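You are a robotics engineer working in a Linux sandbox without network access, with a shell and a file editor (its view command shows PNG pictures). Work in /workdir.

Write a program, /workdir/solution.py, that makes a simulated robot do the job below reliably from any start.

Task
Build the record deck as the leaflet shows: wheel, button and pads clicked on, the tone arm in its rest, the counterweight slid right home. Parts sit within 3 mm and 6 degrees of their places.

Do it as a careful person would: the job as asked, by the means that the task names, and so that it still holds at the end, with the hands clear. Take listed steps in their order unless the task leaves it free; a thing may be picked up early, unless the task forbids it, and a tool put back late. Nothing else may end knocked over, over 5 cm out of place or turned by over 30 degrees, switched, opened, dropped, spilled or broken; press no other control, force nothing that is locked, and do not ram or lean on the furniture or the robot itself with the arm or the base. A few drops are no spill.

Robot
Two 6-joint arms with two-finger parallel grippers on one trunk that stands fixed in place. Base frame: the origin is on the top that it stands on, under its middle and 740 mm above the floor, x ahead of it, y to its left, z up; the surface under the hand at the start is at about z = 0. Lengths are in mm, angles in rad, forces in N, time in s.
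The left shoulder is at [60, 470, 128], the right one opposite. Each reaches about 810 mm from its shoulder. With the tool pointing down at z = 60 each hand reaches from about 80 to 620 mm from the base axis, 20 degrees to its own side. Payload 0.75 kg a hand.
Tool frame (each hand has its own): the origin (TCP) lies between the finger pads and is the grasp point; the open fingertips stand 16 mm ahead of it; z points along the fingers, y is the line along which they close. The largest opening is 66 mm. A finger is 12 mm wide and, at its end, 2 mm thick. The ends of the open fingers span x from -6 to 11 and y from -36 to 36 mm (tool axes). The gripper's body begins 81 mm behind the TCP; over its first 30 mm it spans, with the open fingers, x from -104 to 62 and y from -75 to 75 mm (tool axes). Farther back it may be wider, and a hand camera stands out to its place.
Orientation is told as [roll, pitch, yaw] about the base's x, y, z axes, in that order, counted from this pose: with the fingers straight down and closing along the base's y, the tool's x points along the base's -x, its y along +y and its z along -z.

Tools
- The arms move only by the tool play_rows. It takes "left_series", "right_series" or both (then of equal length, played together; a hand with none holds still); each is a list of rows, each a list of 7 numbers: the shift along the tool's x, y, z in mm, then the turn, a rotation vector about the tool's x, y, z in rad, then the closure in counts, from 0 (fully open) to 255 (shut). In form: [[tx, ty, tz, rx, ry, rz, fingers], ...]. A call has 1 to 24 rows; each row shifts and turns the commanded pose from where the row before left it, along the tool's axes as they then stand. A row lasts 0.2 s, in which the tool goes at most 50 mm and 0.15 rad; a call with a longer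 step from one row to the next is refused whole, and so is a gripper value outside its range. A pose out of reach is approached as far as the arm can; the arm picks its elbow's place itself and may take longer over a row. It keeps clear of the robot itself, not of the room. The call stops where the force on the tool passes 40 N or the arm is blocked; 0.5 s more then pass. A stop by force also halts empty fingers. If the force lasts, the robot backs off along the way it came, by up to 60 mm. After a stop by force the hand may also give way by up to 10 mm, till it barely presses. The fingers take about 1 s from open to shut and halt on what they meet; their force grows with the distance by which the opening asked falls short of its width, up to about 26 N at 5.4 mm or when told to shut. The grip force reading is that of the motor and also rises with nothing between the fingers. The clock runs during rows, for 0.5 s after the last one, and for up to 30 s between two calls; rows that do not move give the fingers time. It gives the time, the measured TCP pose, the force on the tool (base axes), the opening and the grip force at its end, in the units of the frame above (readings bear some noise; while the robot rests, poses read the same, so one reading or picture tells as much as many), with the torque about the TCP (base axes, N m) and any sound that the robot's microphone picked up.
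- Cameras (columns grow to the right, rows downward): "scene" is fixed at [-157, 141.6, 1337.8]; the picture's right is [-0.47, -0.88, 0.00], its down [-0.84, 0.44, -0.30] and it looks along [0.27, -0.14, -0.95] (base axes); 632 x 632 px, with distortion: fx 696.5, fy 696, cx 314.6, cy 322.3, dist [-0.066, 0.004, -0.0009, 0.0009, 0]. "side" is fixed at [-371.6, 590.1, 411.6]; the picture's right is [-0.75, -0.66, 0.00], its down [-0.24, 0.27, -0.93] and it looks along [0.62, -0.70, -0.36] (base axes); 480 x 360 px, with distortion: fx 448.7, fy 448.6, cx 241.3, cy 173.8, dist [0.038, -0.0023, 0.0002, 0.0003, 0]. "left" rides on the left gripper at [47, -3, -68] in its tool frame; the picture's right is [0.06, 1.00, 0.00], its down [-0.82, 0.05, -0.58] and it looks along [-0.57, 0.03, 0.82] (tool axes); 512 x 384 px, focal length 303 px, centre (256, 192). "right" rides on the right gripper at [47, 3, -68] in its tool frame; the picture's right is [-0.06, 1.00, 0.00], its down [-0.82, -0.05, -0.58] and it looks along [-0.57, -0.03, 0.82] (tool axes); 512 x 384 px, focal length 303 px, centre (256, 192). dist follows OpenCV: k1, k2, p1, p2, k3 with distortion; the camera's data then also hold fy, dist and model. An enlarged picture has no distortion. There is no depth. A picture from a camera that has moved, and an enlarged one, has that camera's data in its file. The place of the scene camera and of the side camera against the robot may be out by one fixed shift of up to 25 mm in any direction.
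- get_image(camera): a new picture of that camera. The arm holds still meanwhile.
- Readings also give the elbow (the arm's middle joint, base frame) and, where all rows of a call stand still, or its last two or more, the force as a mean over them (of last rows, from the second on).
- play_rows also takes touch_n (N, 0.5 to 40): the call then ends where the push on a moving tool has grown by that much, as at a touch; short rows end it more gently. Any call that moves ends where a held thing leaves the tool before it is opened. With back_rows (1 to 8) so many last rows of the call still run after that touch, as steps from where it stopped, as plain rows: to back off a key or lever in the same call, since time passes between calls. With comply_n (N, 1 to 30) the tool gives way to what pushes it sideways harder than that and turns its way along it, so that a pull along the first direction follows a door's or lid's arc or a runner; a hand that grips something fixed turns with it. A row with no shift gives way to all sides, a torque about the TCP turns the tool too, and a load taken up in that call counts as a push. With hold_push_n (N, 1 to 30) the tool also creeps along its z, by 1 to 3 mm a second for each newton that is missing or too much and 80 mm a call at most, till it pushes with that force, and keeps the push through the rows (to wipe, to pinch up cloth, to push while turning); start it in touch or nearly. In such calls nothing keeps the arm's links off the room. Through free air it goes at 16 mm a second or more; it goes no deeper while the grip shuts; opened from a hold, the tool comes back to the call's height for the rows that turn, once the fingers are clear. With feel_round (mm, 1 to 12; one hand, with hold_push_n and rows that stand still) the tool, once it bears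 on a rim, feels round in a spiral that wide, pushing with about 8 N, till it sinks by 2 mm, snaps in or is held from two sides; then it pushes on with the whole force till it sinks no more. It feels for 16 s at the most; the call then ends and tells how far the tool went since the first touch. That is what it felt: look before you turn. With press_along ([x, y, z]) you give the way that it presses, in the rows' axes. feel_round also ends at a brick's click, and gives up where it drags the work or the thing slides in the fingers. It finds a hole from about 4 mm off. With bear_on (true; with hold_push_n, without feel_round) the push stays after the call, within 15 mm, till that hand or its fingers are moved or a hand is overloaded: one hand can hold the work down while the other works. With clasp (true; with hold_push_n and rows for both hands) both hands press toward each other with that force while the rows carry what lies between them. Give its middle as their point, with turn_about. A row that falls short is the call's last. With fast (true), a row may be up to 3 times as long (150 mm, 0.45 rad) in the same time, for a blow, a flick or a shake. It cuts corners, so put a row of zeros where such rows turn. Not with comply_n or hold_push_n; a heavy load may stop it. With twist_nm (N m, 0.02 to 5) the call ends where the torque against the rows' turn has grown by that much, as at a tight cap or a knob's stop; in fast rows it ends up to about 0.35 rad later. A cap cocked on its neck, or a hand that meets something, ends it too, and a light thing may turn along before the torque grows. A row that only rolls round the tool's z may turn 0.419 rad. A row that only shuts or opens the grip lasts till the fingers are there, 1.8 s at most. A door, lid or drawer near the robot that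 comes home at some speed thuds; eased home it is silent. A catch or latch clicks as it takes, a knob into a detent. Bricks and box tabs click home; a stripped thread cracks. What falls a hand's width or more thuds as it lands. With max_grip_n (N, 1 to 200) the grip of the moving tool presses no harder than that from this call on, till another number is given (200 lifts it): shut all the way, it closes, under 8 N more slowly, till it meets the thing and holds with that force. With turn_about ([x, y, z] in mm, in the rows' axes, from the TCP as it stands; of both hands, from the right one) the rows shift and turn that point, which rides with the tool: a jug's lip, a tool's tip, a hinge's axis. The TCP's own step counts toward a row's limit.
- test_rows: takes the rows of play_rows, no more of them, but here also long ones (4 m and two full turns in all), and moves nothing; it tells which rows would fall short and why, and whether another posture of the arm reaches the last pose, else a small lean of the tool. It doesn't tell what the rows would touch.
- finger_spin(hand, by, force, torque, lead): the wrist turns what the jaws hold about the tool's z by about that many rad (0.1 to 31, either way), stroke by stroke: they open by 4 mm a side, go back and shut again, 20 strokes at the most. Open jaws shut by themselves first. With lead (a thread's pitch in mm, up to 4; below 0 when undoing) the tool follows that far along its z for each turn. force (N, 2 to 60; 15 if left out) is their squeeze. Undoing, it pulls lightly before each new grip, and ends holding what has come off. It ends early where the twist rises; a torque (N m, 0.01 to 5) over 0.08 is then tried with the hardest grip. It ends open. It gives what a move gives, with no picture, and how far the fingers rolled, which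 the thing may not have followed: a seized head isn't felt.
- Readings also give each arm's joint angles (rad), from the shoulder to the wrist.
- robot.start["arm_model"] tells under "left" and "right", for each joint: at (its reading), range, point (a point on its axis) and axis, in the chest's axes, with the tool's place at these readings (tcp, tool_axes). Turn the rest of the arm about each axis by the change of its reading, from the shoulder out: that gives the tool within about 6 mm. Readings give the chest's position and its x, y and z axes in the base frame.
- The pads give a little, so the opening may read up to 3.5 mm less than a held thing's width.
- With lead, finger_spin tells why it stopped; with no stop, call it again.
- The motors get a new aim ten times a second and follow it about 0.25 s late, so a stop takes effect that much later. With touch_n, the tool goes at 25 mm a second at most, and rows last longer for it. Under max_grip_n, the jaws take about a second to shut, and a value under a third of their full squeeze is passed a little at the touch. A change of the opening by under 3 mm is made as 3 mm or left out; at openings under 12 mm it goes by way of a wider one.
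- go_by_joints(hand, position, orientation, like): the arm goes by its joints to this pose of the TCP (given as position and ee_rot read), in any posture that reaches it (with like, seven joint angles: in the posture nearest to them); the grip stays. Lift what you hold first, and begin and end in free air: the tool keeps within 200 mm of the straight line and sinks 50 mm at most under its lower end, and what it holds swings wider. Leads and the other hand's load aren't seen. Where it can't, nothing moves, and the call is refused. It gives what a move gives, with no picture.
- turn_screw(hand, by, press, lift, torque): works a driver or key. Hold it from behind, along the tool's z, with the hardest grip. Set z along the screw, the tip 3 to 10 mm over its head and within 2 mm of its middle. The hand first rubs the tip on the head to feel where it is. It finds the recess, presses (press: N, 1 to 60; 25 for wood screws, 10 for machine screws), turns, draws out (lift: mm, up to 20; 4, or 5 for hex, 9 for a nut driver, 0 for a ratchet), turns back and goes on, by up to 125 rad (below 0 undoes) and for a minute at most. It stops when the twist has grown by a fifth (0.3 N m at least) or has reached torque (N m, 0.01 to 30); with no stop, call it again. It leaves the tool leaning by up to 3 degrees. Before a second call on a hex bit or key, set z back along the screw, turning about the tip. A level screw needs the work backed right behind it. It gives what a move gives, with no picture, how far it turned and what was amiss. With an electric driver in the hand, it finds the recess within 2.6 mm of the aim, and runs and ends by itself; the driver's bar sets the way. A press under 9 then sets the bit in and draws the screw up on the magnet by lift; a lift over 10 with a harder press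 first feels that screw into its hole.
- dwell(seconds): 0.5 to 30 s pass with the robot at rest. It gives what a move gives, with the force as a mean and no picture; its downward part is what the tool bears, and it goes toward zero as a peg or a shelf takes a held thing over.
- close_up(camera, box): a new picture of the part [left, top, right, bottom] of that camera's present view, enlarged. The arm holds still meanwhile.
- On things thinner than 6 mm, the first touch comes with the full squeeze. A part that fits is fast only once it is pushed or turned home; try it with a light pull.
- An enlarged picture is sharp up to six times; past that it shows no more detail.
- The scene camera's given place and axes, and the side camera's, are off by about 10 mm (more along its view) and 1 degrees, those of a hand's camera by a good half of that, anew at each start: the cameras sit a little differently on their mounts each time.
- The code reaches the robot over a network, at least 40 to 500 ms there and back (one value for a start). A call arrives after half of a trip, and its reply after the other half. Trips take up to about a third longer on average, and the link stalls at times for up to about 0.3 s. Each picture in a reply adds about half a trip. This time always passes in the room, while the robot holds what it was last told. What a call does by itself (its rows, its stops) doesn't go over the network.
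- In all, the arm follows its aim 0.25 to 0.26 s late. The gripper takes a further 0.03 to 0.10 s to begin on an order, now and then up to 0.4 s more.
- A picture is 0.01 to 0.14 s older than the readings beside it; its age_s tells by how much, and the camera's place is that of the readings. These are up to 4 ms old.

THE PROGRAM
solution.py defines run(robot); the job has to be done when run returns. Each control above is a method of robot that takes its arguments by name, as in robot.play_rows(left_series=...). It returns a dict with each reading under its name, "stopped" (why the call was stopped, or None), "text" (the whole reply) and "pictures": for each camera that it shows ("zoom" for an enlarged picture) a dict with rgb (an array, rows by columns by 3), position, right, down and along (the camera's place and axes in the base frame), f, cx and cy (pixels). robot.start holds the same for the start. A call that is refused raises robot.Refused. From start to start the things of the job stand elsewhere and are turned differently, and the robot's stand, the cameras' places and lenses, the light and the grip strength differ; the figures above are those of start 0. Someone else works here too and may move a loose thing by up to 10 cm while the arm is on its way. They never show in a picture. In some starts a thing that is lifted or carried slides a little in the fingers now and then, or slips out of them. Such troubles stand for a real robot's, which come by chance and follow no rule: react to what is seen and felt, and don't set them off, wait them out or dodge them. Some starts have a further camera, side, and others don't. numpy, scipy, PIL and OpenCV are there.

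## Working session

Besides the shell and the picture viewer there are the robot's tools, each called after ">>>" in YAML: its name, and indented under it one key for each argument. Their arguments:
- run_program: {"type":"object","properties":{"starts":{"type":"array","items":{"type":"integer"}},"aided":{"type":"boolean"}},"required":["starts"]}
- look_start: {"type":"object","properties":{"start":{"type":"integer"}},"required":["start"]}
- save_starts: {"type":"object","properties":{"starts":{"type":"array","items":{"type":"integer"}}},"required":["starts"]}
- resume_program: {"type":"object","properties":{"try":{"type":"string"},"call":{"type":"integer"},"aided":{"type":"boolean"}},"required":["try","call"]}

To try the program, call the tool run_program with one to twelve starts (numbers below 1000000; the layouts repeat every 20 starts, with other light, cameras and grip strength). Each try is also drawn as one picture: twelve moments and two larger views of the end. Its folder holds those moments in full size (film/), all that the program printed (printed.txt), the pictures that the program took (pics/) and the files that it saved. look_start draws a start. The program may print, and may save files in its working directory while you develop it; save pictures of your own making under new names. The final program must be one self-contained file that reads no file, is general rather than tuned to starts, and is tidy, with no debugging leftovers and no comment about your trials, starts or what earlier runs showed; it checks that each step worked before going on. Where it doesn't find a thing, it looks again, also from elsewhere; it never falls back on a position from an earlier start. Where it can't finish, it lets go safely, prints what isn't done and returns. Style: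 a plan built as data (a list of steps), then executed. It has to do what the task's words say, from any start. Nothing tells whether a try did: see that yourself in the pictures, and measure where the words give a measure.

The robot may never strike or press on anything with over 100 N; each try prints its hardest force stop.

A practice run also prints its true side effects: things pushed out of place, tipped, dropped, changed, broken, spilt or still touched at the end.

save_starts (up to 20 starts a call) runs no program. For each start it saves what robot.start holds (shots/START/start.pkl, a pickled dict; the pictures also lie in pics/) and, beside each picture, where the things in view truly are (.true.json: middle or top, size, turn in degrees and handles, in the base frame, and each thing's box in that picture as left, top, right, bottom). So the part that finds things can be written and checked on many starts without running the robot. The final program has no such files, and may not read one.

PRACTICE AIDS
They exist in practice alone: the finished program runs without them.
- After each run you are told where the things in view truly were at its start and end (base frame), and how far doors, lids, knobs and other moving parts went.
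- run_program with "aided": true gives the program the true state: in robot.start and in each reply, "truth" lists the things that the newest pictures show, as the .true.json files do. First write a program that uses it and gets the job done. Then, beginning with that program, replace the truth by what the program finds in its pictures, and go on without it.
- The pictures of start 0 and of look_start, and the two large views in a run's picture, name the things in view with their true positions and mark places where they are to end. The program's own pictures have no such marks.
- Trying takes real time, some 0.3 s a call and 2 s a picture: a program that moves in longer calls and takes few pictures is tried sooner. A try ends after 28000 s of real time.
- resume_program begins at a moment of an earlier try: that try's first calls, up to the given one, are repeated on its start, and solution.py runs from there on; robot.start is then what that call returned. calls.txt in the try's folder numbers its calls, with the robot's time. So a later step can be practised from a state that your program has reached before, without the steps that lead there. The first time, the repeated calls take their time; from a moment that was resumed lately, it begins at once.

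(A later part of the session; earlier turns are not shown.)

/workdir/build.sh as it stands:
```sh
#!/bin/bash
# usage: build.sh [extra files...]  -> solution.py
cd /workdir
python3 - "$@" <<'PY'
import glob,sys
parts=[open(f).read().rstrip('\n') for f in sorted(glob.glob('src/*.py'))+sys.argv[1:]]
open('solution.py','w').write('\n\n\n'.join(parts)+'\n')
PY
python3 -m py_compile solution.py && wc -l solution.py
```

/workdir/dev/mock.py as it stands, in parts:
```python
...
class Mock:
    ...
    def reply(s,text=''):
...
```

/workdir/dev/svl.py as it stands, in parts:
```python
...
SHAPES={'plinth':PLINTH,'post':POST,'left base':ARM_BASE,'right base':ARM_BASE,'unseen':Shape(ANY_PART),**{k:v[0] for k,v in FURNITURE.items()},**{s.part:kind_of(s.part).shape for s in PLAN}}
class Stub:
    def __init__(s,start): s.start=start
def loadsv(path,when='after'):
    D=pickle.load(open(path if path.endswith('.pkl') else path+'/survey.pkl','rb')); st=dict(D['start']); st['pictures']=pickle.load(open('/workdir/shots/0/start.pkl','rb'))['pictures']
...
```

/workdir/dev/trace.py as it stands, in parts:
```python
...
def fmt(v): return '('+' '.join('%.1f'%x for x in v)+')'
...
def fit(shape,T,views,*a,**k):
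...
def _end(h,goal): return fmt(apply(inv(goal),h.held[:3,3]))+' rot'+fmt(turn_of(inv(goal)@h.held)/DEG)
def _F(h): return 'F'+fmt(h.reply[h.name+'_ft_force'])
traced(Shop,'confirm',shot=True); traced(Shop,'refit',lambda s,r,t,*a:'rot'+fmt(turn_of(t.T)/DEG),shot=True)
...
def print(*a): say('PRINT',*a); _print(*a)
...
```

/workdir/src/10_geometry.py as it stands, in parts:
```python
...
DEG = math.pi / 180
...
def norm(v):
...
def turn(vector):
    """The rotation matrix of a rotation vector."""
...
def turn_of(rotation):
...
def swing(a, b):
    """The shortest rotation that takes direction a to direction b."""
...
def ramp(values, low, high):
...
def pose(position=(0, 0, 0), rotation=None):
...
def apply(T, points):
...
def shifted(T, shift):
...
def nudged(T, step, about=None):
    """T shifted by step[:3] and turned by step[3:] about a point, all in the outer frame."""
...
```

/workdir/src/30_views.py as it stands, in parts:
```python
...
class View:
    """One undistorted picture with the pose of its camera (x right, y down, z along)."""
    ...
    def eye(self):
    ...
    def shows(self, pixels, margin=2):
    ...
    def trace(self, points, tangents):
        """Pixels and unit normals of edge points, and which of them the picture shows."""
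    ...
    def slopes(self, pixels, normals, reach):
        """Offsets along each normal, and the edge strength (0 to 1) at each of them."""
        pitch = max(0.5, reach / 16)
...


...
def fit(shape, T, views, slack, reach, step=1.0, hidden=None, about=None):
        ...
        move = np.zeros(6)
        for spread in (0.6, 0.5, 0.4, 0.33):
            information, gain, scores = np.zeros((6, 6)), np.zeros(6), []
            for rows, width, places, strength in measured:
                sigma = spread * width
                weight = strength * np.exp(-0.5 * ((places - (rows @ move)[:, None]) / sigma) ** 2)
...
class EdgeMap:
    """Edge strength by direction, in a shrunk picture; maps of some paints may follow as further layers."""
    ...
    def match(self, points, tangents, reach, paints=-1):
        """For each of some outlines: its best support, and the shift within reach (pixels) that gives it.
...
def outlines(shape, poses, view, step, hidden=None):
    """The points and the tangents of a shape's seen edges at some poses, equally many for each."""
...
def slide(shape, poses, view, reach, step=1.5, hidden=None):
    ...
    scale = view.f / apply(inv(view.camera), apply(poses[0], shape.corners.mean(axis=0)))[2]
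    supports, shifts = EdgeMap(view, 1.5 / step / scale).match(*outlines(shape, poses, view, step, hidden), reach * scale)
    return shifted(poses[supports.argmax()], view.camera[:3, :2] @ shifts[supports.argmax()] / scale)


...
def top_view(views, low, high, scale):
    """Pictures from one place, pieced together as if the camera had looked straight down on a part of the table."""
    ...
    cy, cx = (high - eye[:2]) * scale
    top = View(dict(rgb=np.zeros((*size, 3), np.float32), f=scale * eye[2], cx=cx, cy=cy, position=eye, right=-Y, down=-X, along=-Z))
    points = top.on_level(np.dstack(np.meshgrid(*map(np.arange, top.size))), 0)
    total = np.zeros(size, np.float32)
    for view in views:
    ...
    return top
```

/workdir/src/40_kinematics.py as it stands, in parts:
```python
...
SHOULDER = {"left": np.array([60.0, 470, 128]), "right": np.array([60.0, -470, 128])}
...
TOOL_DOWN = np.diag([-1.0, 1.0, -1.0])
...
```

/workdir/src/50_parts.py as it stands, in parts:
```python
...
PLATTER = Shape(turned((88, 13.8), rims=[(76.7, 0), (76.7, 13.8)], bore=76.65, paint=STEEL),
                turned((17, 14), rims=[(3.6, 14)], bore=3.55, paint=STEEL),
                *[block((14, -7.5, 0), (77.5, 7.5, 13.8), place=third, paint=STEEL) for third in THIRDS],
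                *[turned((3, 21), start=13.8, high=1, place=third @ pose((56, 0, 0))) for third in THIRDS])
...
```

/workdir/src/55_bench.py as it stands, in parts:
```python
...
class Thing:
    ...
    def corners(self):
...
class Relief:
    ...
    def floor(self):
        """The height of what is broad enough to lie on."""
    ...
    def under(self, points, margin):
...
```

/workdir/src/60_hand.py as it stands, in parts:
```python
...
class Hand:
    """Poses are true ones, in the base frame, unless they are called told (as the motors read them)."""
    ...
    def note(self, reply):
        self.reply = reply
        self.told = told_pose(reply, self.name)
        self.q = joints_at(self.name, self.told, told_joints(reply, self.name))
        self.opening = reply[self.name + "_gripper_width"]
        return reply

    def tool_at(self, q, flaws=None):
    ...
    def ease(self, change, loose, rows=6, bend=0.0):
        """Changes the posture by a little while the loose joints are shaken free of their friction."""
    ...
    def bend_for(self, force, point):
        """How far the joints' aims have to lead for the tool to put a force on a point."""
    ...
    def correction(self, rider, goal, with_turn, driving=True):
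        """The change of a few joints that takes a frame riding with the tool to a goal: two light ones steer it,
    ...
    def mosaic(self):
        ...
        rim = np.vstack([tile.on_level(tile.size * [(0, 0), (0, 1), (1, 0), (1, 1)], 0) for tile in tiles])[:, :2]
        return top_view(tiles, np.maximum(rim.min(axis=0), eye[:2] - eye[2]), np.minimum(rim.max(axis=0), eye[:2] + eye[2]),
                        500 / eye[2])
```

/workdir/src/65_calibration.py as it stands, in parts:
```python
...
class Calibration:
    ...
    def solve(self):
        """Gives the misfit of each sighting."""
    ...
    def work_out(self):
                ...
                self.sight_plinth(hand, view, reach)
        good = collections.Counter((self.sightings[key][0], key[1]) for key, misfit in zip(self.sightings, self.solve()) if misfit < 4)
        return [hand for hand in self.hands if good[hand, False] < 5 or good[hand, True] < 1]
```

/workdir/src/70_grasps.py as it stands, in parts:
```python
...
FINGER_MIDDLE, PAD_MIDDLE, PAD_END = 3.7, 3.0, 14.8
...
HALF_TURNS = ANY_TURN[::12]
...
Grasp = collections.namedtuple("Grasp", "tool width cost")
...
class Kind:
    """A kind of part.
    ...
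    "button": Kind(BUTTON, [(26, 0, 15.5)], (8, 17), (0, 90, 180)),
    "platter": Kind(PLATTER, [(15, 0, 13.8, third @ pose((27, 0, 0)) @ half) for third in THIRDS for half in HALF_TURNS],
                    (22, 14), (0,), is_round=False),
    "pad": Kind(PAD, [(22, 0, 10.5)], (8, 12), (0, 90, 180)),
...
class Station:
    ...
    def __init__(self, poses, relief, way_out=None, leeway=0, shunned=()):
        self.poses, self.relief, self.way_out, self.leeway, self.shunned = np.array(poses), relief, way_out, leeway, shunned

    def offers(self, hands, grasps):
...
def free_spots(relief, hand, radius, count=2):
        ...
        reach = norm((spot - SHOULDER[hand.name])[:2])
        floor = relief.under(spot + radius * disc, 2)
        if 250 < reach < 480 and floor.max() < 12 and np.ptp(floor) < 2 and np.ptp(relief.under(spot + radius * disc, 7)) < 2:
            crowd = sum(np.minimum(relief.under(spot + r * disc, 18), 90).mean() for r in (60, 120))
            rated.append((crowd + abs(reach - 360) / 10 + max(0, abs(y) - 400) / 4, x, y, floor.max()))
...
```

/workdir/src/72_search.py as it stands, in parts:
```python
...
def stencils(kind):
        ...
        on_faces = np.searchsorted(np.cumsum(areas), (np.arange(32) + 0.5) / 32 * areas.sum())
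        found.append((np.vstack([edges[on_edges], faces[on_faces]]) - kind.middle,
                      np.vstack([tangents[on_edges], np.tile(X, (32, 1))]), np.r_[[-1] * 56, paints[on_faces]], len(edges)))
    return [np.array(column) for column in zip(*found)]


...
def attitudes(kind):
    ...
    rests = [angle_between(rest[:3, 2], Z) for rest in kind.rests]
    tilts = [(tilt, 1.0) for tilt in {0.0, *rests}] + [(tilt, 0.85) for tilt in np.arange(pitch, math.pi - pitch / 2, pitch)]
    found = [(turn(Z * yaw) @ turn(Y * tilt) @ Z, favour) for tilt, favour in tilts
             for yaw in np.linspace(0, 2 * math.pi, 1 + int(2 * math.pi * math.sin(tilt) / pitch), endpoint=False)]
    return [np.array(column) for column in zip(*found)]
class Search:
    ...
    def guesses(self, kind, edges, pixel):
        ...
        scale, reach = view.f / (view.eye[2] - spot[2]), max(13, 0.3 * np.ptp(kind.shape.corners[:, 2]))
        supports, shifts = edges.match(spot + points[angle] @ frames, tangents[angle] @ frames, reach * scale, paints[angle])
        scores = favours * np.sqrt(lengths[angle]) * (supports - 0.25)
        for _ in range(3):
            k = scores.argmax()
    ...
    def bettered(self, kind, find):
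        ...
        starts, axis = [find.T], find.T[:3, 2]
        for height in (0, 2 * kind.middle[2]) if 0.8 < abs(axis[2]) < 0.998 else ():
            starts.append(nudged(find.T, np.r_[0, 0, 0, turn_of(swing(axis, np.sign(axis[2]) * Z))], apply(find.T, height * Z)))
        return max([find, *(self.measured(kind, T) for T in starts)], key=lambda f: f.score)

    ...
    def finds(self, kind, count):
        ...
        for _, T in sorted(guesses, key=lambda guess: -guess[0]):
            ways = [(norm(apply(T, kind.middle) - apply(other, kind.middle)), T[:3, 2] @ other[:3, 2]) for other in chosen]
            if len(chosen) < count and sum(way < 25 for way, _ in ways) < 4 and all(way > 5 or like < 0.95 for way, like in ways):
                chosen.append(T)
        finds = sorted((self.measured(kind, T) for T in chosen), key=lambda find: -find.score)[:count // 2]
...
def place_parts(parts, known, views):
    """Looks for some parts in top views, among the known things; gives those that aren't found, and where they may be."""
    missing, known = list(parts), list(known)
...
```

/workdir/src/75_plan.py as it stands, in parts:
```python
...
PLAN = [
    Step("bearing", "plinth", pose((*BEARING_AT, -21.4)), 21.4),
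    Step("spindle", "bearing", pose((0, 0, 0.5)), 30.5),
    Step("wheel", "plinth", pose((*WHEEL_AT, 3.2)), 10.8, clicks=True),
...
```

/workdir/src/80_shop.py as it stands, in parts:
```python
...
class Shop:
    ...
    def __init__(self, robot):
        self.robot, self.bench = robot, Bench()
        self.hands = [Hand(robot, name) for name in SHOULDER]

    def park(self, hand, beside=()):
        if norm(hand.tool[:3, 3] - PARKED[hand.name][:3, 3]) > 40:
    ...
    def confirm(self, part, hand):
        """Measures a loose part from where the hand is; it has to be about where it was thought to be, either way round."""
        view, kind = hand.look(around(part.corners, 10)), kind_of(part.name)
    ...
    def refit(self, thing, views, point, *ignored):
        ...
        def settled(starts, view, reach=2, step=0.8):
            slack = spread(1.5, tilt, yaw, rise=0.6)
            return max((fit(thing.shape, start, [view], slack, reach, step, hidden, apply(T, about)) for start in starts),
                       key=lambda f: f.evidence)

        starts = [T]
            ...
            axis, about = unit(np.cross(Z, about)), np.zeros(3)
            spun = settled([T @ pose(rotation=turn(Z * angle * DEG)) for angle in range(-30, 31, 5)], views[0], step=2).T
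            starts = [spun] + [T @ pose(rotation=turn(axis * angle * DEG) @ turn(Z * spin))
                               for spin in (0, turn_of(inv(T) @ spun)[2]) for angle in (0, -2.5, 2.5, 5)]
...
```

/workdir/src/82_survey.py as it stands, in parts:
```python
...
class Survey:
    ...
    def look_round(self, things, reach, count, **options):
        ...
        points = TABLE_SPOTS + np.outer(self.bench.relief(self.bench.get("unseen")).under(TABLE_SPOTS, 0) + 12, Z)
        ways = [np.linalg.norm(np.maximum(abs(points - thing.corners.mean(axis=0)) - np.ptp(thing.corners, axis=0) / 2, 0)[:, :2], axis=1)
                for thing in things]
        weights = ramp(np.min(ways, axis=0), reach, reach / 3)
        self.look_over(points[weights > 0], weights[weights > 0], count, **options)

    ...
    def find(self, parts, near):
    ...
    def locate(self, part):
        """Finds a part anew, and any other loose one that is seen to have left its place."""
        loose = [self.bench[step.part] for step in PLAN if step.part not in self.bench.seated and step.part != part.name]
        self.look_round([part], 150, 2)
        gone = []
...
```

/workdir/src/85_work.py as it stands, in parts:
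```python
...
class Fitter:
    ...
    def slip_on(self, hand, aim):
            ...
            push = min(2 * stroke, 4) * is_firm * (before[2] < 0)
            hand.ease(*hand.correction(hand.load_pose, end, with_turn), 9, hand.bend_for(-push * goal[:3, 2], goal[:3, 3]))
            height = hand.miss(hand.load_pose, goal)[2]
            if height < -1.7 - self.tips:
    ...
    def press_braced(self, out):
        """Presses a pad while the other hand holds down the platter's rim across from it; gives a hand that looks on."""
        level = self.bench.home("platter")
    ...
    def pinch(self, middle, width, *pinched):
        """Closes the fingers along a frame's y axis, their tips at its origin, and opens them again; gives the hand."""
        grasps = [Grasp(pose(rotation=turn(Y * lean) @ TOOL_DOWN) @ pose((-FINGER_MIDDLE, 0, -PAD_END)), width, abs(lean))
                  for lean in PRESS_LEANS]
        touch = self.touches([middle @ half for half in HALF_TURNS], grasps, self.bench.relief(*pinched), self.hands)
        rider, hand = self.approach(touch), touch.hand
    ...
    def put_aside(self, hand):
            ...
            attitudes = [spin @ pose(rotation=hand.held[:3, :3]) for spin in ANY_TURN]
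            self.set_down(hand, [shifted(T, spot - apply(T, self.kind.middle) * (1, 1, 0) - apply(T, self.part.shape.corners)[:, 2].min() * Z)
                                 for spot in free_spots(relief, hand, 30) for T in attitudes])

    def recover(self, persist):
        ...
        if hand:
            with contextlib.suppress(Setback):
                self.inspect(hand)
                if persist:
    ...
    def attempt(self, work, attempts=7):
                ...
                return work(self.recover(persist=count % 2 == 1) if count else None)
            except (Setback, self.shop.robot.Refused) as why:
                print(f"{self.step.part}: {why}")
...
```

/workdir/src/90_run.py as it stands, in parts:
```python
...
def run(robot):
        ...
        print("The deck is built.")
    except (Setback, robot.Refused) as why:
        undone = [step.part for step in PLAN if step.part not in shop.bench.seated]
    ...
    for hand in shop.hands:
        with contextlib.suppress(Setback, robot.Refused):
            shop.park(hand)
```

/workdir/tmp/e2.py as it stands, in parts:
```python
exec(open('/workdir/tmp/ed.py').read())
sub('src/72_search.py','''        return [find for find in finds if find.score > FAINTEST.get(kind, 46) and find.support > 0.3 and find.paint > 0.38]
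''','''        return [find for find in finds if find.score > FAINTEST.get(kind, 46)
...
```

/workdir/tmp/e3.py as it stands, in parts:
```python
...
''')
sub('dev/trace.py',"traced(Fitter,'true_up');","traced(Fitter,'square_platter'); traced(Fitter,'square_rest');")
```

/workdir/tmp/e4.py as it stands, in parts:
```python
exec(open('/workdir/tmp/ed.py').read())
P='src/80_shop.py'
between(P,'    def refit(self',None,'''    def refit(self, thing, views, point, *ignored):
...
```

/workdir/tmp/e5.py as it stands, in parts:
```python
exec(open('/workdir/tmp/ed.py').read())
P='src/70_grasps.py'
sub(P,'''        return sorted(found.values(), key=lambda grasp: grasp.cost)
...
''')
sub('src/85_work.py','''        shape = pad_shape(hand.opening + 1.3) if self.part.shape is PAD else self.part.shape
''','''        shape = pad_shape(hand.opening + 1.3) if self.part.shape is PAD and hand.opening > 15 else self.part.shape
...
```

```bash
cd /workdir && python3 - <<'EOF'
exec(open('/workdir/tmp/ed.py').read())
h=open('src/00_head.py').read()
open('src/00_head.py','w').write('''"""Builds the record deck, step by step as its leaflet shows.

The hands' cameras are calibrated on the plinth, and the parts are found by fitting their outlines to pictures.
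Each step of PLAN then takes one part, measures it in the fingers, slips it onto its seat, presses it home
and checks by eye and ear that it is there. Lengths are in mm, angles in rad, forces in N.
"""
'''+h)
f='src/30_views.py'
sub(f,'''    supports, shifts = EdgeMap(view, 1.5 / step / scale).match(*outlines(shape, poses, view, step, hidden), reach * scale)
''','''    edges = EdgeMap(view, 1.5 / step / scale)
    supports, shifts = edges.match(*outlines(shape, poses, view, step, hidden), reach * scale)
''')
sub(f,'''    top = View(dict(rgb=np.zeros((*size, 3), np.float32), f=scale * eye[2], cx=cx, cy=cy, position=eye, right=-Y, down=-X, along=-Z))
''','''    top = View(dict(rgb=np.zeros((*size, 3), np.float32), f=scale * eye[2], cx=cx, cy=cy,
                    position=eye, right=-Y, down=-X, along=-Z))
''')
sub(f,'"""Offsets along each normal, and the edge strength (0 to 1) at each of them."""','"""Offsets along each normal, and how steeply the colour changes at each of them."""')
sub(f,'for spread in (0.6, 0.5, 0.4, 0.33):','for share in (0.6, 0.5, 0.4, 0.33):')
sub(f,'sigma = spread * width','sigma = share * width')
f='src/60_hand.py'
sub(f,'''        self.reply = reply
''','')
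sub(f,'''        self.opening = reply[self.name + "_gripper_width"]
        return reply
''','''        self.opening = reply[self.name + "_gripper_width"]
''')
sub(f,'''        return top_view(tiles, np.maximum(rim.min(axis=0), eye[:2] - eye[2]), np.minimum(rim.max(axis=0), eye[:2] + eye[2]),
                        500 / eye[2])''','''        low, high = np.maximum(rim.min(axis=0), eye[:2] - eye[2]), np.minimum(rim.max(axis=0), eye[:2] + eye[2])
        return top_view(tiles, low, high, 500 / eye[2])''')
f='src/65_calibration.py'
sub(f,'''        good = collections.Counter((self.sightings[key][0], key[1]) for key, misfit in zip(self.sightings, self.solve()) if misfit < 4)
''','''        good = collections.Counter((self.sightings[view, of_fingers][0], of_fingers)
                                   for (view, of_fingers), misfit in zip(self.sightings, self.solve()) if misfit < 4)
''')
f='src/70_grasps.py'
sub(f,'''    "platter": Kind(PLATTER, [(15, 0, 13.8, third @ pose((27, 0, 0)) @ half) for third in THIRDS for half in HALF_TURNS],
                    (22, 14), (0,), is_round=False),''','''    "platter": Kind(PLATTER, [(15, 0, 13.8, third @ pose((27, 0, 0)) @ half)
                              for third in THIRDS for half in HALF_TURNS], (22, 14), (0,), is_round=False),''')
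sub(f,'''        self.poses, self.relief, self.way_out, self.leeway, self.shunned = np.array(poses), relief, way_out, leeway, shunned
''','''        self.poses, self.relief = np.array(poses), relief
        self.way_out, self.leeway, self.shunned = way_out, leeway, shunned
''')
sub(f,'''        floor = relief.under(spot + radius * disc, 2)
        if 250 < reach < 480 and floor.max() < 12 and np.ptp(floor) < 2 and np.ptp(relief.under(spot + radius * disc, 7)) < 2:
''','''        floor, fringe = (relief.under(spot + radius * disc, margin) for margin in (2, 7))
        if 250 < reach < 480 and floor.max() < 12 and np.ptp(floor) < 2 and np.ptp(fringe) < 2:
''')
f='src/72_search.py'
sub(f,'''        found.append((np.vstack([edges[on_edges], faces[on_faces]]) - kind.middle,
                      np.vstack([tangents[on_edges], np.tile(X, (32, 1))]), np.r_[[-1] * 56, paints[on_faces]], len(edges)))
''','''        found.append((np.vstack([edges[on_edges], faces[on_faces]]) - kind.middle,
                      np.vstack([tangents[on_edges], np.tile(X, (32, 1))]),
                      np.r_[[-1] * 56, paints[on_faces]], len(edges)))
''')
sub(f,'''    tilts = [(tilt, 1.0) for tilt in {0.0, *rests}] + [(tilt, 0.85) for tilt in np.arange(pitch, math.pi - pitch / 2, pitch)]
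''','''    tilts = [(tilt, 1.0) for tilt in {0.0, *rests}]
    tilts += [(tilt, 0.85) for tilt in np.arange(pitch, math.pi - pitch / 2, pitch)]
''')
sub(f,'''        supports, shifts = edges.match(spot + points[angle] @ frames, tangents[angle] @ frames, reach * scale, paints[angle])
''','''        supports, shifts = edges.match(spot + points[angle] @ frames, tangents[angle] @ frames, reach * scale,
                                       paints[angle])
''')
sub(f,'''        for height in (0, 2 * kind.middle[2]) if 0.8 < abs(axis[2]) < 0.998 else ():
            starts.append(nudged(find.T, np.r_[0, 0, 0, turn_of(swing(axis, np.sign(axis[2]) * Z))], apply(find.T, height * Z)))
''','''        if 0.8 < abs(axis[2]) < 0.998:
            step = np.r_[0, 0, 0, turn_of(swing(axis, np.sign(axis[2]) * Z))]
            starts += [nudged(find.T, step, apply(find.T, height * Z)) for height in (0, 2 * kind.middle[2])]
''')
sub(f,'''            ways = [(norm(apply(T, kind.middle) - apply(other, kind.middle)), T[:3, 2] @ other[:3, 2]) for other in chosen]
            if len(chosen) < count and sum(way < 25 for way, _ in ways) < 4 and all(way > 5 or like < 0.95 for way, like in ways):
''','''            ways = [norm(apply(T, kind.middle) - apply(other, kind.middle)) for other in chosen]
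            is_new = all(way > 5 or T[:3, 2] @ other[:3, 2] < 0.95 for way, other in zip(ways, chosen))
            if len(chosen) < count and is_new and sum(way < 25 for way in ways) < 4:
''')
sub(f,'"""Looks for some parts in top views, among the known things; gives those that aren\'t found, and where they may be."""','"""Looks for parts in top views, among the known things; gives those that aren\'t found, and where they may be."""')
f='src/80_shop.py'
sub(f,'"""Measures a loose part from where the hand is; it has to be about where it was thought to be, either way round."""','"""Measures a loose part from where the hand is; it has to be about where it was, either way round."""')
sub(f,'''            return max((fit(thing.shape, start, [view], slack, reach, step, hidden, apply(T, about)) for start in starts),
                       key=lambda f: f.evidence)
''','''            fits = (fit(thing.shape, start, [view], slack, reach, step, hidden, apply(T, about)) for start in starts)
            return max(fits, key=lambda f: f.evidence)
''')
sub(f,'''            spun = settled([T @ pose(rotation=turn(Z * angle * DEG)) for angle in range(-30, 31, 5)], views[0], step=2).T
''','''            turns = [T @ pose(rotation=turn(Z * angle * DEG)) for angle in range(-30, 31, 5)]
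            spun = settled(turns, views[0], step=2).T
''')
sub(f,'''        self.hands = [Hand(robot, name) for name in SHOULDER]
''','''        self.hands = [Hand(robot, name) for name in SHOULDER]
        self.mishaps = (Setback, robot.Refused, np.linalg.LinAlgError)
''')
f='src/82_survey.py'
sub(f,'''        ways = [np.linalg.norm(np.maximum(abs(points - thing.corners.mean(axis=0)) - np.ptp(thing.corners, axis=0) / 2, 0)[:, :2], axis=1)
                for thing in things]
        weights = ramp(np.min(ways, axis=0), reach, reach / 3)
''','''        beyond = [abs(points - thing.corners.mean(axis=0)) - np.ptp(thing.corners, axis=0) / 2 for thing in things]
        weights = ramp(np.linalg.norm(np.maximum(beyond, 0)[..., :2], axis=2).min(axis=0), reach, reach / 3)
''')
sub(f,'''        loose = [self.bench[step.part] for step in PLAN if step.part not in self.bench.seated and step.part != part.name]
''','''        loose = [self.bench[step.part] for step in PLAN if step.part not in (*self.bench.seated, part.name)]
''')
f='src/85_work.py'
sub(f,'''            hand.ease(*hand.correction(hand.load_pose, end, with_turn), 9, hand.bend_for(-push * goal[:3, 2], goal[:3, 3]))
''','''            hand.ease(*hand.correction(hand.load_pose, end, with_turn), rows=9,
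                      bend=hand.bend_for(-push * goal[:3, 2], goal[:3, 3]))
''')
sub(f,'''        """Presses a pad while the other hand holds down the platter's rim across from it; gives a hand that looks on."""''','''        """Presses a pad while the other hand holds down the rim across from it; gives a hand that looks on."""''')
sub(f,'''        grasps = [Grasp(pose(rotation=turn(Y * lean) @ TOOL_DOWN) @ pose((-FINGER_MIDDLE, 0, -PAD_END)), width, abs(lean))
                  for lean in PRESS_LEANS]
''','''        behind = pose((-FINGER_MIDDLE, 0, -PAD_END))
        grasps = [Grasp(pose(rotation=turn(Y * lean) @ TOOL_DOWN) @ behind, width, abs(lean)) for lean in PRESS_LEANS]
''')
sub(f,'''            self.set_down(hand, [shifted(T, spot - apply(T, self.kind.middle) * (1, 1, 0) - apply(T, self.part.shape.corners)[:, 2].min() * Z)
                                 for spot in free_spots(relief, hand, 30) for T in attitudes])
''','''            feet = [np.r_[apply(T, self.kind.middle)[:2], apply(T, self.part.shape.corners)[:, 2].min()]
                    for T in attitudes]
            self.set_down(hand, [shifted(T, spot - foot)
                                 for spot in free_spots(relief, hand, 30) for T, foot in zip(attitudes, feet)])
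''')
sub(f,'except (Setback, self.shop.robot.Refused) as why:','except self.shop.mishaps as why:')
sub(f,'''        with contextlib.suppress(Setback):
            hand = self.back_off()''','''        with contextlib.suppress(*self.shop.mishaps):
            hand = self.back_off()''')
f='src/90_run.py'
sub(f,'except (Setback, robot.Refused) as why:','except shop.mishaps as why:')
sub(f,'contextlib.suppress(Setback, robot.Refused)','contextlib.suppress(*shop.mishaps)')
sub('dev/trace.py',"def _F(h): return 'F'+fmt(h.reply[h.name+'_ft_force'])","def _F(h): return 'F'+fmt([r for _,_,r in _R[0].log if h.name+'_ft_force' in r][-1][h.name+'_ft_force'])")
EOF
grep -n "note(" src/*.py; ./build.sh && awk 'length>120{print FILENAME":"FNR": "length}' src/*.py; cat dev/plan2.py | head -30; cat dev/sv4.py | head -30
```

```text
src/60_hand.py:26:        self.note(robot.start)
src/60_hand.py:31:    def note(self, reply):
src/60_hand.py:185:        self.note(reply)
src/65_calibration.py:15:    def note(self, hand, view, found, floor, of_fingers):
src/65_calibration.py:33:        self.note(hand, shadow, best, spread(0.15, 1.0 * DEG), True)
src/65_calibration.py:42:        self.note(hand, view, best, spread(0.15, 0.04 * DEG), False)
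2483 solution.py
# planner on detected benches
__name__='x'; exec(open('/workdir/dev/svl.py').read())
def load(s):
    D=pickle.load(open('tmp/bench%s.pkl'%s,'rb')); st=dict(D['start']); st['pictures']=pickle.load(open('/workdir/shots/0/start.pkl','rb'))['pictures']
    shop=Shop(Stub(st))
    for h,f,m in zip(shop.hands,D['flaws'],D['mounts']): h.flaws,h.told_mount=f,m
    for k,T in D['after'].items(): shop.bench.add(k,SHAPES[k],T)
    return shop
def plan(shop,only=None):
    out=[]
    for st in PLAN:
        f=Fitter(shop,st); t=f.part; k=f.kind
        for it in range(4 if not only or st.part in only else 0):
            t0=time.time(); tg=f.target(); so=Station(k.aliases(t.T),tg.relief); c,direct=next_carry(shop.hands,k,so,tg); d=None if direct else c
            out.append(st.part[:5]+('*' if d else '')+(' NONE' if c is None else ' %s%.0f(%.0f,%.0f) l%.0f'%(c.hand.name[0],c.cost,c.take.cost,c.leave.cost,angle_between(c.grasp.tool[:3,2],-Z)/DEG)+(' s%d'%c.leave.short if c.leave.short else ''))+(' %.0fs'%(time.time()-t0) if time.time()-t0>8 else ''))
            if not d: break
            t.T=d.leave.part; out[-1]+=' at %s tilt %.0f'%(t.T[:3,3].round(),angle_between(t.T[:3,2],Z)/DEG)
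        t.T=f.seat; shop.bench.seated[st.part]=st
    return '|'.join(out)



def loadtrue(s):
    shop=Shop(Stub(pickle.load(open('shots/%d/start.pkl'%s,'rb'))))
    for k,t in true_things(load_truth(s)).items(): shop.bench.add(k,SHAPES[k],t.T)
    return shop
if sys.argv[0].endswith('plan2.py'):
    for s in map(int,sys.argv[1:]): t0=time.time(); print(s,plan(load(s) if s>=20 else loadtrue(s)),'%.0fs'%(time.time()-t0),flush=True)
# sv4.py nviews start... : re-search saved surveys (tmp/sv<start>.pkl)
__name__='x'; exec(open('/workdir/dev/svl.py').read())
import resource
_ar=Search.at_rest
def ar(s,kind,f): T=_ar(s,kind,f); TR.append((NM[kind],f,T is not f.T)); return T
Search.at_rest=ar; NM={v:k for k,v in KINDS.items()}
for s in sys.argv[2:]:
    shop,D=loadsv('tmp/sv%s.pkl'%s); B=shop.bench; TR=[]; t0=time.process_time()
    parts=[B.get(s.part) or Thing(s.part,kind_of(s.part).shape,None) for s in PLAN]; known=B.others(*parts,B.get('unseen')); views=D['views'][:int(sys.argv[1])]
    miss,_=place_parts(parts,known,views); t1=time.process_time()-t0
    th=true_things(load_truth(int(s)%20)); W=B['plinth'].T@inv(th['plinth'].T)
    err={p.name:min(norm(apply(p.T,kind_of(p.name).middle)-apply(W@t.T,kind_of(p.name).middle)) for n,t in th.items() if n[:5]==p.name[:5] or n[:3]==p.name[:3]=='pad') for p in parts if p not in miss}
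    print(s,len(views),'miss',[p.name for p in miss],'%.0fs'%t1,'err',{k:round(e) for k,e in err.items() if e>3.5},'weak',' '.join('%s %.0f/%.0f/%.0f%s'%(k[:3],f.score,100*f.support,100*f.paint,'' if r else '!') for k,f,r in TR if f.score<70),'BAL',' '.join('%s %.2f'%(k[:3],f.balance) for k,f,r in TR if f.balance<.35),end=' ')
    S=Search(known+[p for p in parts if p not in miss],views); _m=S.measured; out=[]
    for k,K in KINDS.items():
        if k in HOLDERS: continue
        L=[]; S.measured=lambda *a,**kw:(L.append(_m(*a,**kw)),L[-1])[1]; S.finds(K,12); L=[f for f in L if f.paint>.33 and f.support>.28 and f.score>.5*FAINTEST.get(K,46)]
        if L: f=max(L,key=lambda f:f.score); out.append('%s %.0f/%.0f/%.0f b%.2f%s'%(k[:3],f.score,100*f.support,100*f.paint,f.balance,apply(f.T,K.middle).round().astype(int)))
    print('FALSE',*out,flush=True)
print(resource.getrusage(resource.RUSAGE_SELF).ru_maxrss/1024,'MB')
```

```bash
cd /workdir && ./build.sh dev/trace.py && (python3 dev/mock.py 136 139 > tmp/m1.txt 2>&1 & python3 dev/sv4.py 9 125 134 > tmp/m2.txt 2>&1; wait) ; cat tmp/m1.txt tmp/m2.txt | cut -c1-420
cat > tmp/t21.py <<'EOF'
import sys; sys.argv=['x']; exec(open('/workdir/dev/plan2.py').read())
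shop,D=loadsv('tmp/sv134.pkl'); B=shop.bench; S=Survey(shop); got=[]
S.look_over=lambda p,w,c,**k: got.append((p,w))
for things,reach in (([B['left board'],B['right board']],170),([B['wheel']],150)):
    S.look_round(things,reach,3)
    points = TABLE_SPOTS + np.outer(B.relief(B.get("unseen")).under(TABLE_SPOTS, 0) + 12, Z)
    ways = [np.linalg.norm(np.maximum(abs(points - thing.corners.mean(axis=0)) - np.ptp(thing.corners, axis=0) / 2, 0)[:, :2], axis=1) for thing in things]
    w=ramp(np.min(ways, axis=0), reach, reach / 3)
    print(np.allclose(w[w>0],got[-1][1]),len(got[-1][1]))
EOF
python3 tmp/t21.py
```

```text
2601 solution.py
Traceback (most recent call last):
  File "/workdir/dev/mock.py", line 44, in <module>
    shop=loadtrue(s) if s<20 else loadsv('tmp/sv%d.pkl'%s)[0]; B=shop.bench; B.pop('unseen',None); B.add('post',POST,np.eye(4)); del LOG[:]
                                  ~~~~~~^^^^^^^^^^^^^^^^^^
  File "<string>", line 10, in loadsv
  File "/workdir/src/80_shop.py", line 14, in __init__
    self.mishaps = (Setback, robot.Refused, np.linalg.LinAlgError)
                             ^^^^^^^^^^^^^
AttributeError: 'Stub' object has no attribute 'Refused'
Traceback (most recent call last):
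  File "/workdir/dev/sv4.py", line 8, in <module>
    shop,D=loadsv('tmp/sv%s.pkl'%s); B=shop.bench; TR=[]; t0=time.process_time()
           ~~~~~~^^^^^^^^^^^^^^^^^^
  File "<string>", line 10, in loadsv
  File "/workdir/src/80_shop.py", line 14, in __init__
    self.mishaps = (Setback, robot.Refused, np.linalg.LinAlgError)
                             ^^^^^^^^^^^^^
AttributeError: 'Stub' object has no attribute 'Refused'Traceback (most recent call last):
  File "/workdir/tmp/t21.py", line 2, in <module>
    shop,D=loadsv('tmp/sv134.pkl'); B=shop.bench; S=Survey(shop); got=[]
           ~~~~~~^^^^^^^^^^^^^^^^^
  File "<string>", line 10, in loadsv
  File "/workdir/src/80_shop.py", line 14, in __init__
    self.mishaps = (Setback, robot.Refused, np.linalg.LinAlgError)
                             ^^^^^^^^^^^^^
AttributeError: 'Stub' object has no attribute 'Refused'
```

```bash
cd /workdir && grep -n "class Stub" -A2 dev/*.py | head -8; python3 - <<'EOF'
import glob,re
for f in glob.glob('/workdir/dev/*.py'):
    s=open(f).read()
    if 'class Stub:\n' in s: open(f,'w').write(s.replace('class Stub:\n','class Stub:\n    Refused=KeyboardInterrupt\n')); print('fixed',f)
EOF
(python3 dev/mock.py 136 139 > tmp/m1.txt 2>&1 & python3 dev/sv4.py 9 125 134 > tmp/m2.txt 2>&1; wait) ; cat tmp/m1.txt tmp/m2.txt | cut -c1-420; python3 tmp/t21.py
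```

```text
dev/data.py:9:class Stub:
dev/data.py-10-    def __init__(s,D): s.start=D['start']
dev/data.py-11-def setup(s):
--
dev/svl.py:6:class Stub:
dev/svl.py-7-    def __init__(s,start): s.start=start
dev/svl.py-8-def loadsv(path,when='after'):
fixed /workdir/dev/data.py
fixed /workdir/dev/svl.py
136 bea:r6 spi:r3 whe:r7 whe:r8 detour3 detour3 but:r4 pla:l4 pad:l8 detour0 detour3 detour0 pad:l8 pad:l7 res:r3 pil:r3 ton:r4 wei:r8 [The deck is built.] 538 calls 85s
139 bea:r7 bea:r9 spi:r5 spi:r8 whe:r6 whe:l9 but:r4 pla:l4 pad:l7 pad:l7 pad:l7 res:r3 pil:r3 ton:r4 wei:r8 [The deck is built.] 558 calls 91s
125 9 miss [] 51s err {'spindle': 4} weak pad 65/69/96 spi 30/38/55 BAL spi 0.34 FALSE
134 9 miss [] 41s err {} weak  BAL  FALSE bea 26/38/43 b0.92[ 377 -243   10]
455.8203125 MB
True 1594
True 231
```

```bash
cd /workdir && ./build.sh && cp solution.py tmp/final_v1.py && grep -c "pickle\|open(\|truth\|imwrite" solution.py; head -20 solution.py; df -h /workdir | tail -1
```

```text
2483 solution.py
0
"""Builds the record deck, step by step as its leaflet shows.

The hands' cameras are calibrated on the plinth, and the parts are found by fitting their outlines to pictures.
Each step of PLAN then takes one part, measures it in the fingers, slips it onto its seat, presses it home
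and checks by eye and ear that it is there. Lengths are in mm, angles in rad, forces in N.
"""
import collections
import contextlib
import functools
import itertools
import math
import re

import cv2
import numpy as np
from scipy.spatial.transform import Rotation


# ---------------------------------------------------------------- geometry

/dev/vda        252G  8.9G   73G  11% /
```

>>> run_program:
  starts: [200,201,202,203,204,205,206]

```text
start 200: the program ran to its end; ended at 1798 s after 997 calls; force stops 0; side effects: none; picture: runs/046_start200/film.png
truly, at the start (base frame, mm): brass bearing middle [186.0, -220.0, 24.0], turned -107.0 degrees; platter spindle middle [419.0, -274.0, 45.0], turned -104.0 degrees; spoked platter middle [340.0, 250.0, 31.0], turned -90.0 degrees; arm pillar middle [434.0, -340.0, 44.0], turned 39.0 degrees; arm rest middle [395.0, -235.0, 44.0], turned -90.0 degrees; silver tone arm middle [306.0, -375.0, 30.0], turned -90.0 degrees; counterweight middle [357.0, -269.0, 19.0], turned 109.0 degrees; drive wheel middle [131.0, -294.0, 12.0], turned 165.0 degrees; cream start button middle [322.0, -310.0, 17.0], turned -84.0 degrees; red record pad middle [151.0, 316.0, 10.0], turned 73.0 degrees; red record pad middle [42.0, 289.0, 6.0], turned -117.0 degrees; red record pad middle [204.0, 147.0, 14.0], turned -2.0 degrees; parts board middle [300.0, -310.0, 17.0], turned -90.0 degrees; parts board middle [300.0, 250.0, 14.0], turned -90.0 degrees; record deck plinth middle [270.0, -30.0, 26.0], turned -90.0 degrees; leaflet middle [562.0, 12.0, 133.0], turned -90.0 degrees
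truly, at the end (base frame, mm): brass bearing middle [270.0, 5.0, 32.0], turned -82.0 degrees; platter spindle middle [270.0, 6.0, 53.0], turned -9.0 degrees; spoked platter middle [270.0, 6.0, 66.0], turned -90.0 degrees; arm pillar middle [315.0, -125.0, 52.0], turned 77.0 degrees; arm rest middle [235.0, -125.0, 52.0], turned -89.0 degrees; silver tone arm middle [261.0, -126.0, 84.0], turned -89.0 degrees; counterweight middle [332.0, -125.0, 84.0], turned 90.0 degrees; drive wheel middle [341.0, 76.0, 56.0], turned -58.0 degrees; cream start button middle [191.0, -86.0, 50.0], turned -36.0 degrees; red record pad middle [242.0, -43.0, 75.0], turned 20.0 degrees; red record pad middle [241.0, 54.0, 75.0], turned -41.0 degrees; red record pad middle [326.0, 6.0, 75.0], turned 23.0 degrees; parts board middle [300.0, -310.0, 17.0], turned -90.0 degrees; parts board middle [299.0, 251.0, 14.0], turned -90.0 degrees
wheel: it can't be brought there as it is held
pad 2: it doesn't slip onto its seat
pad 2: it doesn't slip onto its seat
pad 3: the fingers didn't close on it
The deck is built.

start 201: the program ran to its end; ended at 1306 s after 671 calls; force stops 0; side effects: none; picture: runs/046_start201/film.png
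truly, at the start (base frame, mm): brass bearing middle [237.0, -134.0, 10.0], turned -9.0 degrees; platter spindle middle [485.0, -256.0, 45.0], turned -99.0 degrees; spoked platter middle [373.0, 286.0, 31.0], turned -91.0 degrees; arm pillar middle [365.0, -436.0, 11.0], turned -2.0 degrees; arm rest middle [445.0, -185.0, 44.0], turned -90.0 degrees; silver tone arm middle [356.0, -325.0, 30.0], turned -90.0 degrees; counterweight middle [443.0, -226.0, 19.0], turned -156.0 degrees; drive wheel middle [246.0, -287.0, 19.0], turned 21.0 degrees; cream start button middle [379.0, -238.0, 17.0], turned -37.0 degrees; red record pad middle [220.0, 388.0, 14.0], turned -75.0 degrees; red record pad middle [133.0, 252.0, 6.0], turned -108.0 degrees; red record pad middle [227.0, 228.0, 14.0], turned -91.0 degrees; record deck plinth middle [320.0, 20.0, 26.0], turned -90.0 degrees; parts board middle [350.0, -260.0, 17.0], turned -90.0 degrees; parts board middle [333.0, 286.0, 14.0], turned -91.0 degrees; leaflet middle [603.0, 78.0, 133.0], turned -89.0 degrees
truly, at the end (base frame, mm): brass bearing middle [320.0, 55.0, 32.0], turned 26.0 degrees; platter spindle middle [320.0, 55.0, 52.0], turned -69.0 degrees; spoked platter middle [320.0, 55.0, 66.0], turned -90.0 degrees; arm pillar middle [365.0, -75.0, 52.0], turned -101.0 degrees; arm rest middle [285.0, -75.0, 52.0], turned -91.0 degrees; silver tone arm middle [311.0, -75.0, 84.0], turned -90.0 degrees; counterweight middle [382.0, -75.0, 84.0], turned -91.0 degrees; drive wheel middle [391.0, 126.0, 56.0], turned -124.0 degrees; cream start button middle [241.0, -36.0, 50.0], turned -11.0 degrees; red record pad middle [292.0, 104.0, 75.0], turned -116.0 degrees; red record pad middle [376.0, 55.0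, 75.0], turned 40.0 degrees; red record pad middle [292.0, 7.0, 75.0], turned 9.0 degrees; parts board middle [332.0, 287.0, 14.0], turned -91.0 degrees; parts board middle [349.0, -260.0, 17.0], turned -90.0 degrees
The deck is built.

start 202: the program ran to its end; ended at 1402 s after 718 calls; force stops 0; side effects: none; picture: runs/046_start202/film.png
truly, at the start (base frame, mm): brass bearing middle [200.0, -160.0, 16.0], turned 125.0 degrees; platter spindle middle [291.0, -144.0, 37.0], turned -46.0 degrees; spoked platter middle [374.0, 287.0, 31.0], turned -91.0 degrees; arm pillar middle [474.0, -246.0, 44.0], turned -102.0 degrees; arm rest middle [445.0, -185.0, 44.0], turned -90.0 degrees; silver tone arm middle [356.0, -325.0, 30.0], turned -90.0 degrees; counterweight middle [409.0, -290.0, 19.0], turned 155.0 degrees; drive wheel middle [237.0, -214.0, 20.0], turned -32.0 degrees; cream start button middle [385.0, -237.0, 17.0], turned 107.0 degrees; red record pad middle [236.0, 385.0, 14.0], turned 117.0 degrees; red record pad middle [204.0, 303.0, 14.0], turned 114.0 degrees; red record pad middle [208.0, 229.0, 14.0], turned -114.0 degrees; record deck plinth middle [320.0, 20.0, 26.0], turned -90.0 degrees; parts board middle [350.0, -260.0, 17.0], turned -90.0 degrees; leaflet middle [610.0, 20.0, 133.0], turned -90.0 degrees; parts board middle [334.0, 288.0, 14.0], turned -91.0 degrees
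truly, at the end (base frame, mm): brass bearing middle [320.0, 55.0, 32.0], turned 119.0 degrees; platter spindle middle [320.0, 55.0, 52.0], turned -45.0 degrees; spoked platter middle [320.0, 55.0, 66.0], turned -89.0 degrees; arm pillar middle [365.0, -75.0, 52.0], turned -58.0 degrees; arm rest middle [285.0, -75.0, 52.0], turned -90.0 degrees; silver tone arm middle [311.0, -75.0, 84.0], turned -89.0 degrees; counterweight middle [382.0, -74.0, 84.0], turned -89.0 degrees; drive wheel middle [391.0, 126.0, 56.0], turned 34.0 degrees; cream start button middle [241.0, -36.0, 50.0], turned 153.0 degrees; red record pad middle [291.0, 103.0, 75.0], turned 102.0 degrees; red record pad middle [292.0, 6.0, 75.0], turned -135.0 degrees; red record pad middle [376.0, 56.0, 75.0], turned 95.0 degrees; parts board middle [334.0, 288.0, 14.0], turned -91.0 degrees; parts board middle [350.0, -260.0, 17.0], turned -90.0 degrees
pad 2: the fingers didn't close on it
pad 3: stopped (left hand): the held thing left the tool; the commanded pose is now the measured one
The deck is built.

start 203: the program ran to its end; ended at 1997 s after 1494 calls; force stops 1, the hardest at 42 N; side effects: none; picture: runs/046_start203/film.png
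truly, at the start (base frame, mm): brass bearing middle [161.0, -234.0, 24.0], turned -69.0 degrees; platter spindle middle [417.0, -277.0, 45.0], turned -101.0 degrees; spoked platter middle [340.0, 250.0, 31.0], turned -90.0 degrees; arm pillar middle [321.0, -177.0, 36.0], turned -49.0 degrees; arm rest middle [395.0, -235.0, 44.0], turned -90.0 degrees; silver tone arm middle [306.0, -375.0, 30.0], turned -90.0 degrees; counterweight middle [345.0, -258.0, 19.0], turned 86.0 degrees; drive wheel middle [151.0, -297.0, 14.0], turned -169.0 degrees; cream start button middle [297.0, -258.0, 17.0], turned -128.0 degrees; red record pad middle [221.0, 353.0, 14.0], turned -105.0 degrees; red record pad middle [200.0, 215.0, 14.0], turned -141.0 degrees; red record pad middle [164.0, 162.0, 14.0], turned -161.0 degrees; record deck plinth middle [270.0, -30.0, 26.0], turned -90.0 degrees; leaflet middle [560.0, -30.0, 133.0], turned -90.0 degrees; parts board middle [300.0, -310.0, 17.0], turned -90.0 degrees; parts board middle [300.0, 250.0, 14.0], turned -90.0 degrees
truly, at the end (base frame, mm): brass bearing middle [270.0, 5.0, 32.0], turned -62.0 degrees; platter spindle middle [270.0, 6.0, 52.0], turned 2.0 degrees; spoked platter middle [270.0, 6.0, 66.0], turned -92.0 degrees; arm pillar middle [315.0, -125.0, 52.0], turned -75.0 degrees; arm rest middle [235.0, -125.0, 52.0], turned -102.0 degrees; silver tone arm middle [270.0, -155.0, 79.0], turned -56.0 degrees; counterweight middle [329.0, -116.0, 87.0], turned 122.0 degrees; drive wheel middle [341.0, 76.0, 56.0], turned -96.0 degrees; cream start button middle [191.0, -86.0, 50.0], turned -52.0 degrees; red record pad middle [243.0, 55.0, 75.0], turned -175.0 degrees; red record pad middle [241.0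, -42.0, 75.0], turned -26.0 degrees; red record pad middle [326.0, 4.0, 75.0], turned 11.0 degrees; parts board middle [300.0, -311.0, 17.0], turned -90.0 degrees; parts board middle [300.0, 250.0, 14.0], turned -90.0 degrees
weight: stopped in row 1 (right hand): the force on the tool passed its limit at 42 N (the readings are from after the stop); the commanded pose is now the measured one
weight: it isn't on its seat
weight: it isn't found
weight: it isn't found
weight: it isn't found
weight: it isn't found
weight: it isn't found
Stopped, as the weight can't be put in its place. Not in place: weight.

start 204: the program ran to its end; ended at 1284 s after 770 calls; force stops 0; side effects: none; picture: runs/046_start204/film.png
truly, at the start (base frame, mm): brass bearing middle [164.0, -190.0, 10.0], turned -170.0 degrees; platter spindle middle [370.0, -458.0, 10.0], turned -180.0 degrees; spoked platter middle [339.0, 282.0, 31.0], turned -86.0 degrees; arm pillar middle [295.0, -210.0, 44.0], turned -137.0 degrees; arm rest middle [387.0, -235.0, 44.0], turned -86.0 degrees; silver tone arm middle [308.0, -381.0, 30.0], turned -86.0 degrees; counterweight middle [454.0, -287.0, 6.0], turned -77.0 degrees; drive wheel middle [197.0, -282.0, 19.0], turned -2.0 degrees; cream start button middle [327.0, -316.0, 17.0], turned -74.0 degrees; red record pad middle [159.0, 337.0, 14.0], turned 180.0 degrees; red record pad middle [184.0, 254.0, 14.0], turned -75.0 degrees; red record pad middle [205.0, 183.0, 14.0], turned -174.0 degrees; record deck plinth middle [270.0, -30.0, 26.0], turned -90.0 degrees; parts board middle [298.0, -317.0, 17.0], turned -86.0 degrees; leaflet middle [566.0, -75.0, 133.0], turned -89.0 degrees; parts board middle [299.0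, 278.0, 14.0], turned -86.0 degrees
truly, at the end (base frame, mm): platter spindle middle [267.0, 10.0, 53.0], turned 80.0 degrees; spoked platter middle [267.0, 11.0, 66.0], turned -90.0 degrees; arm pillar middle [314.0, -119.0, 52.0], turned -146.0 degrees; arm rest middle [234.0, -120.0, 52.0], turned -90.0 degrees; silver tone arm middle [261.0, -119.0, 84.0], turned -90.0 degrees; counterweight middle [331.0, -119.0, 84.0], turned -90.0 degrees; drive wheel middle [337.0, 82.0, 56.0], turned -29.0 degrees; cream start button middle [190.0, -82.0, 50.0], turned -35.0 degrees; red record pad middle [239.0, 59.0, 75.0], turned -177.0 degrees; red record pad middle [323.0, 10.0, 75.0], turned 171.0 degrees; red record pad middle [239.0, -38.0, 75.0], turned 55.0 degrees; parts board middle [298.0, -317.0, 17.0], turned -86.0 degrees; parts board middle [298.0, 279.0, 14.0], turned -85.0 degrees
bearing: it isn't on its seat
bearing: it isn't on its seat
wheel: it isn't where it was
The deck is built.

start 205: the program ran to its end; ended at 1152 s after 671 calls; force stops 0; side effects: none; picture: runs/046_start205/film.png
truly, at the start (base frame, mm): brass bearing middle [227.0, -166.0, 24.0], turned 53.0 degrees; platter spindle middle [458.0, -82.0, 10.0], turned -179.0 degrees; spoked platter middle [384.0, 316.0, 31.0], turned -91.0 degrees; arm pillar middle [313.0, -372.0, 44.0], turned -136.0 degrees; arm rest middle [443.0, -192.0, 44.0], turned -91.0 degrees; silver tone arm middle [351.0, -330.0, 30.0], turned -91.0 degrees; counterweight middle [505.0, -269.0, 6.0], turned 100.0 degrees; drive wheel middle [211.0, -265.0, 20.0], turned 60.0 degrees; cream start button middle [377.0, -216.0, 17.0], turned -134.0 degrees; red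 record pad middle [255.0, 411.0, 14.0], turned -76.0 degrees; red record pad middle [210.0, 288.0, 14.0], turned -5.0 degrees; red record pad middle [201.0, 187.0, 6.0], turned 2.0 degrees; record deck plinth middle [320.0, 20.0, 26.0], turned -90.0 degrees; leaflet middle [608.0, 28.0, 133.0], turned -89.0 degrees; parts board middle [346.0, -265.0, 17.0], turned -91.0 degrees; parts board middle [344.0, 317.0, 14.0], turned -91.0 degrees
truly, at the end (base frame, mm): brass bearing middle [320.0, 55.0, 32.0], turned 88.0 degrees; platter spindle middle [320.0, 55.0, 53.0], turned 173.0 degrees; spoked platter middle [320.0, 55.0, 66.0], turned -90.0 degrees; arm pillar middle [365.0, -75.0, 52.0], turned -105.0 degrees; arm rest middle [285.0, -75.0, 52.0], turned -91.0 degrees; silver tone arm middle [311.0, -74.0, 84.0], turned -91.0 degrees; counterweight middle [381.0, -75.0, 84.0], turned 89.0 degrees; drive wheel middle [391.0, 126.0, 56.0], turned -109.0 degrees; cream start button middle [241.0, -36.0, 50.0], turned -140.0 degrees; red record pad middle [292.0, 7.0, 75.0], turned -17.0 degrees; red record pad middle [376.0, 56.0, 75.0], turned 55.0 degrees; red record pad middle [292.0, 104.0, 75.0], turned -108.0 degrees; parts board middle [344.0, 317.0, 14.0], turned -91.0 degrees; parts board middle [346.0, -265.0, 17.0], turned -92.0 degrees
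The deck is built.

start 206: the program ran to its end; ended at 1133 s after 654 calls; force stops 0; side effects: none; picture: runs/046_start206/film.png
truly, at the start (base frame, mm): brass bearing middle [222.0, -188.0, 24.0], turned -113.0 degrees; platter spindle middle [453.0, -374.0, 37.0], turned 174.0 degrees; spoked platter middle [382.0, 319.0, 31.0], turned -86.0 degrees; arm pillar middle [452.0, -230.0, 44.0], turned -30.0 degrees; arm rest middle [445.0, -185.0, 44.0], turned -90.0 degrees; silver tone arm middle [356.0, -325.0, 30.0], turned -90.0 degrees; counterweight middle [431.0, -291.0, 19.0], turned 21.0 degrees; drive wheel middle [156.0, -276.0, 12.0], turned -157.0 degrees; cream start button middle [325.0, -205.0, 17.0], turned 148.0 degrees; red record pad middle [229.0, 387.0, 14.0], turned -21.0 degrees; red record pad middle [139.0, 296.0, 6.0], turned 151.0 degrees; red record pad middle [201.0, 225.0, 11.0], turned -111.0 degrees; record deck plinth middle [320.0, 20.0, 26.0], turned -90.0 degrees; parts board middle [350.0, -260.0, 17.0], turned -90.0 degrees; leaflet middle [613.0, 9.0, 133.0], turned -89.0 degrees; parts board middle [342.0, 316.0, 14.0], turned -86.0 degrees
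truly, at the end (base frame, mm): brass bearing middle [320.0, 55.0, 32.0], turned -86.0 degrees; platter spindle middle [320.0, 55.0, 53.0], turned -136.0 degrees; spoked platter middle [320.0, 56.0, 66.0], turned -91.0 degrees; arm pillar middle [365.0, -75.0, 52.0], turned -23.0 degrees; arm rest middle [285.0, -75.0, 52.0], turned -90.0 degrees; silver tone arm middle [311.0, -75.0, 84.0], turned -90.0 degrees; counterweight middle [382.0, -75.0, 84.0], turned 90.0 degrees; drive wheel middle [391.0, 126.0, 56.0], turned -149.0 degrees; cream start button middle [241.0, -36.0, 50.0], turned 113.0 degrees; red record pad middle [291.0, 8.0, 75.0], turned -108.0 degrees; red record pad middle [376.0, 54.0, 75.0], turned 12.0 degrees; red record pad middle [293.0, 105.0, 75.0], turned -149.0 degrees; parts board middle [341.0, 317.0, 14.0], turned -86.0 degrees; parts board middle [350.0, -260.0, 17.0], turned -90.0 degrees
The deck is built.
```

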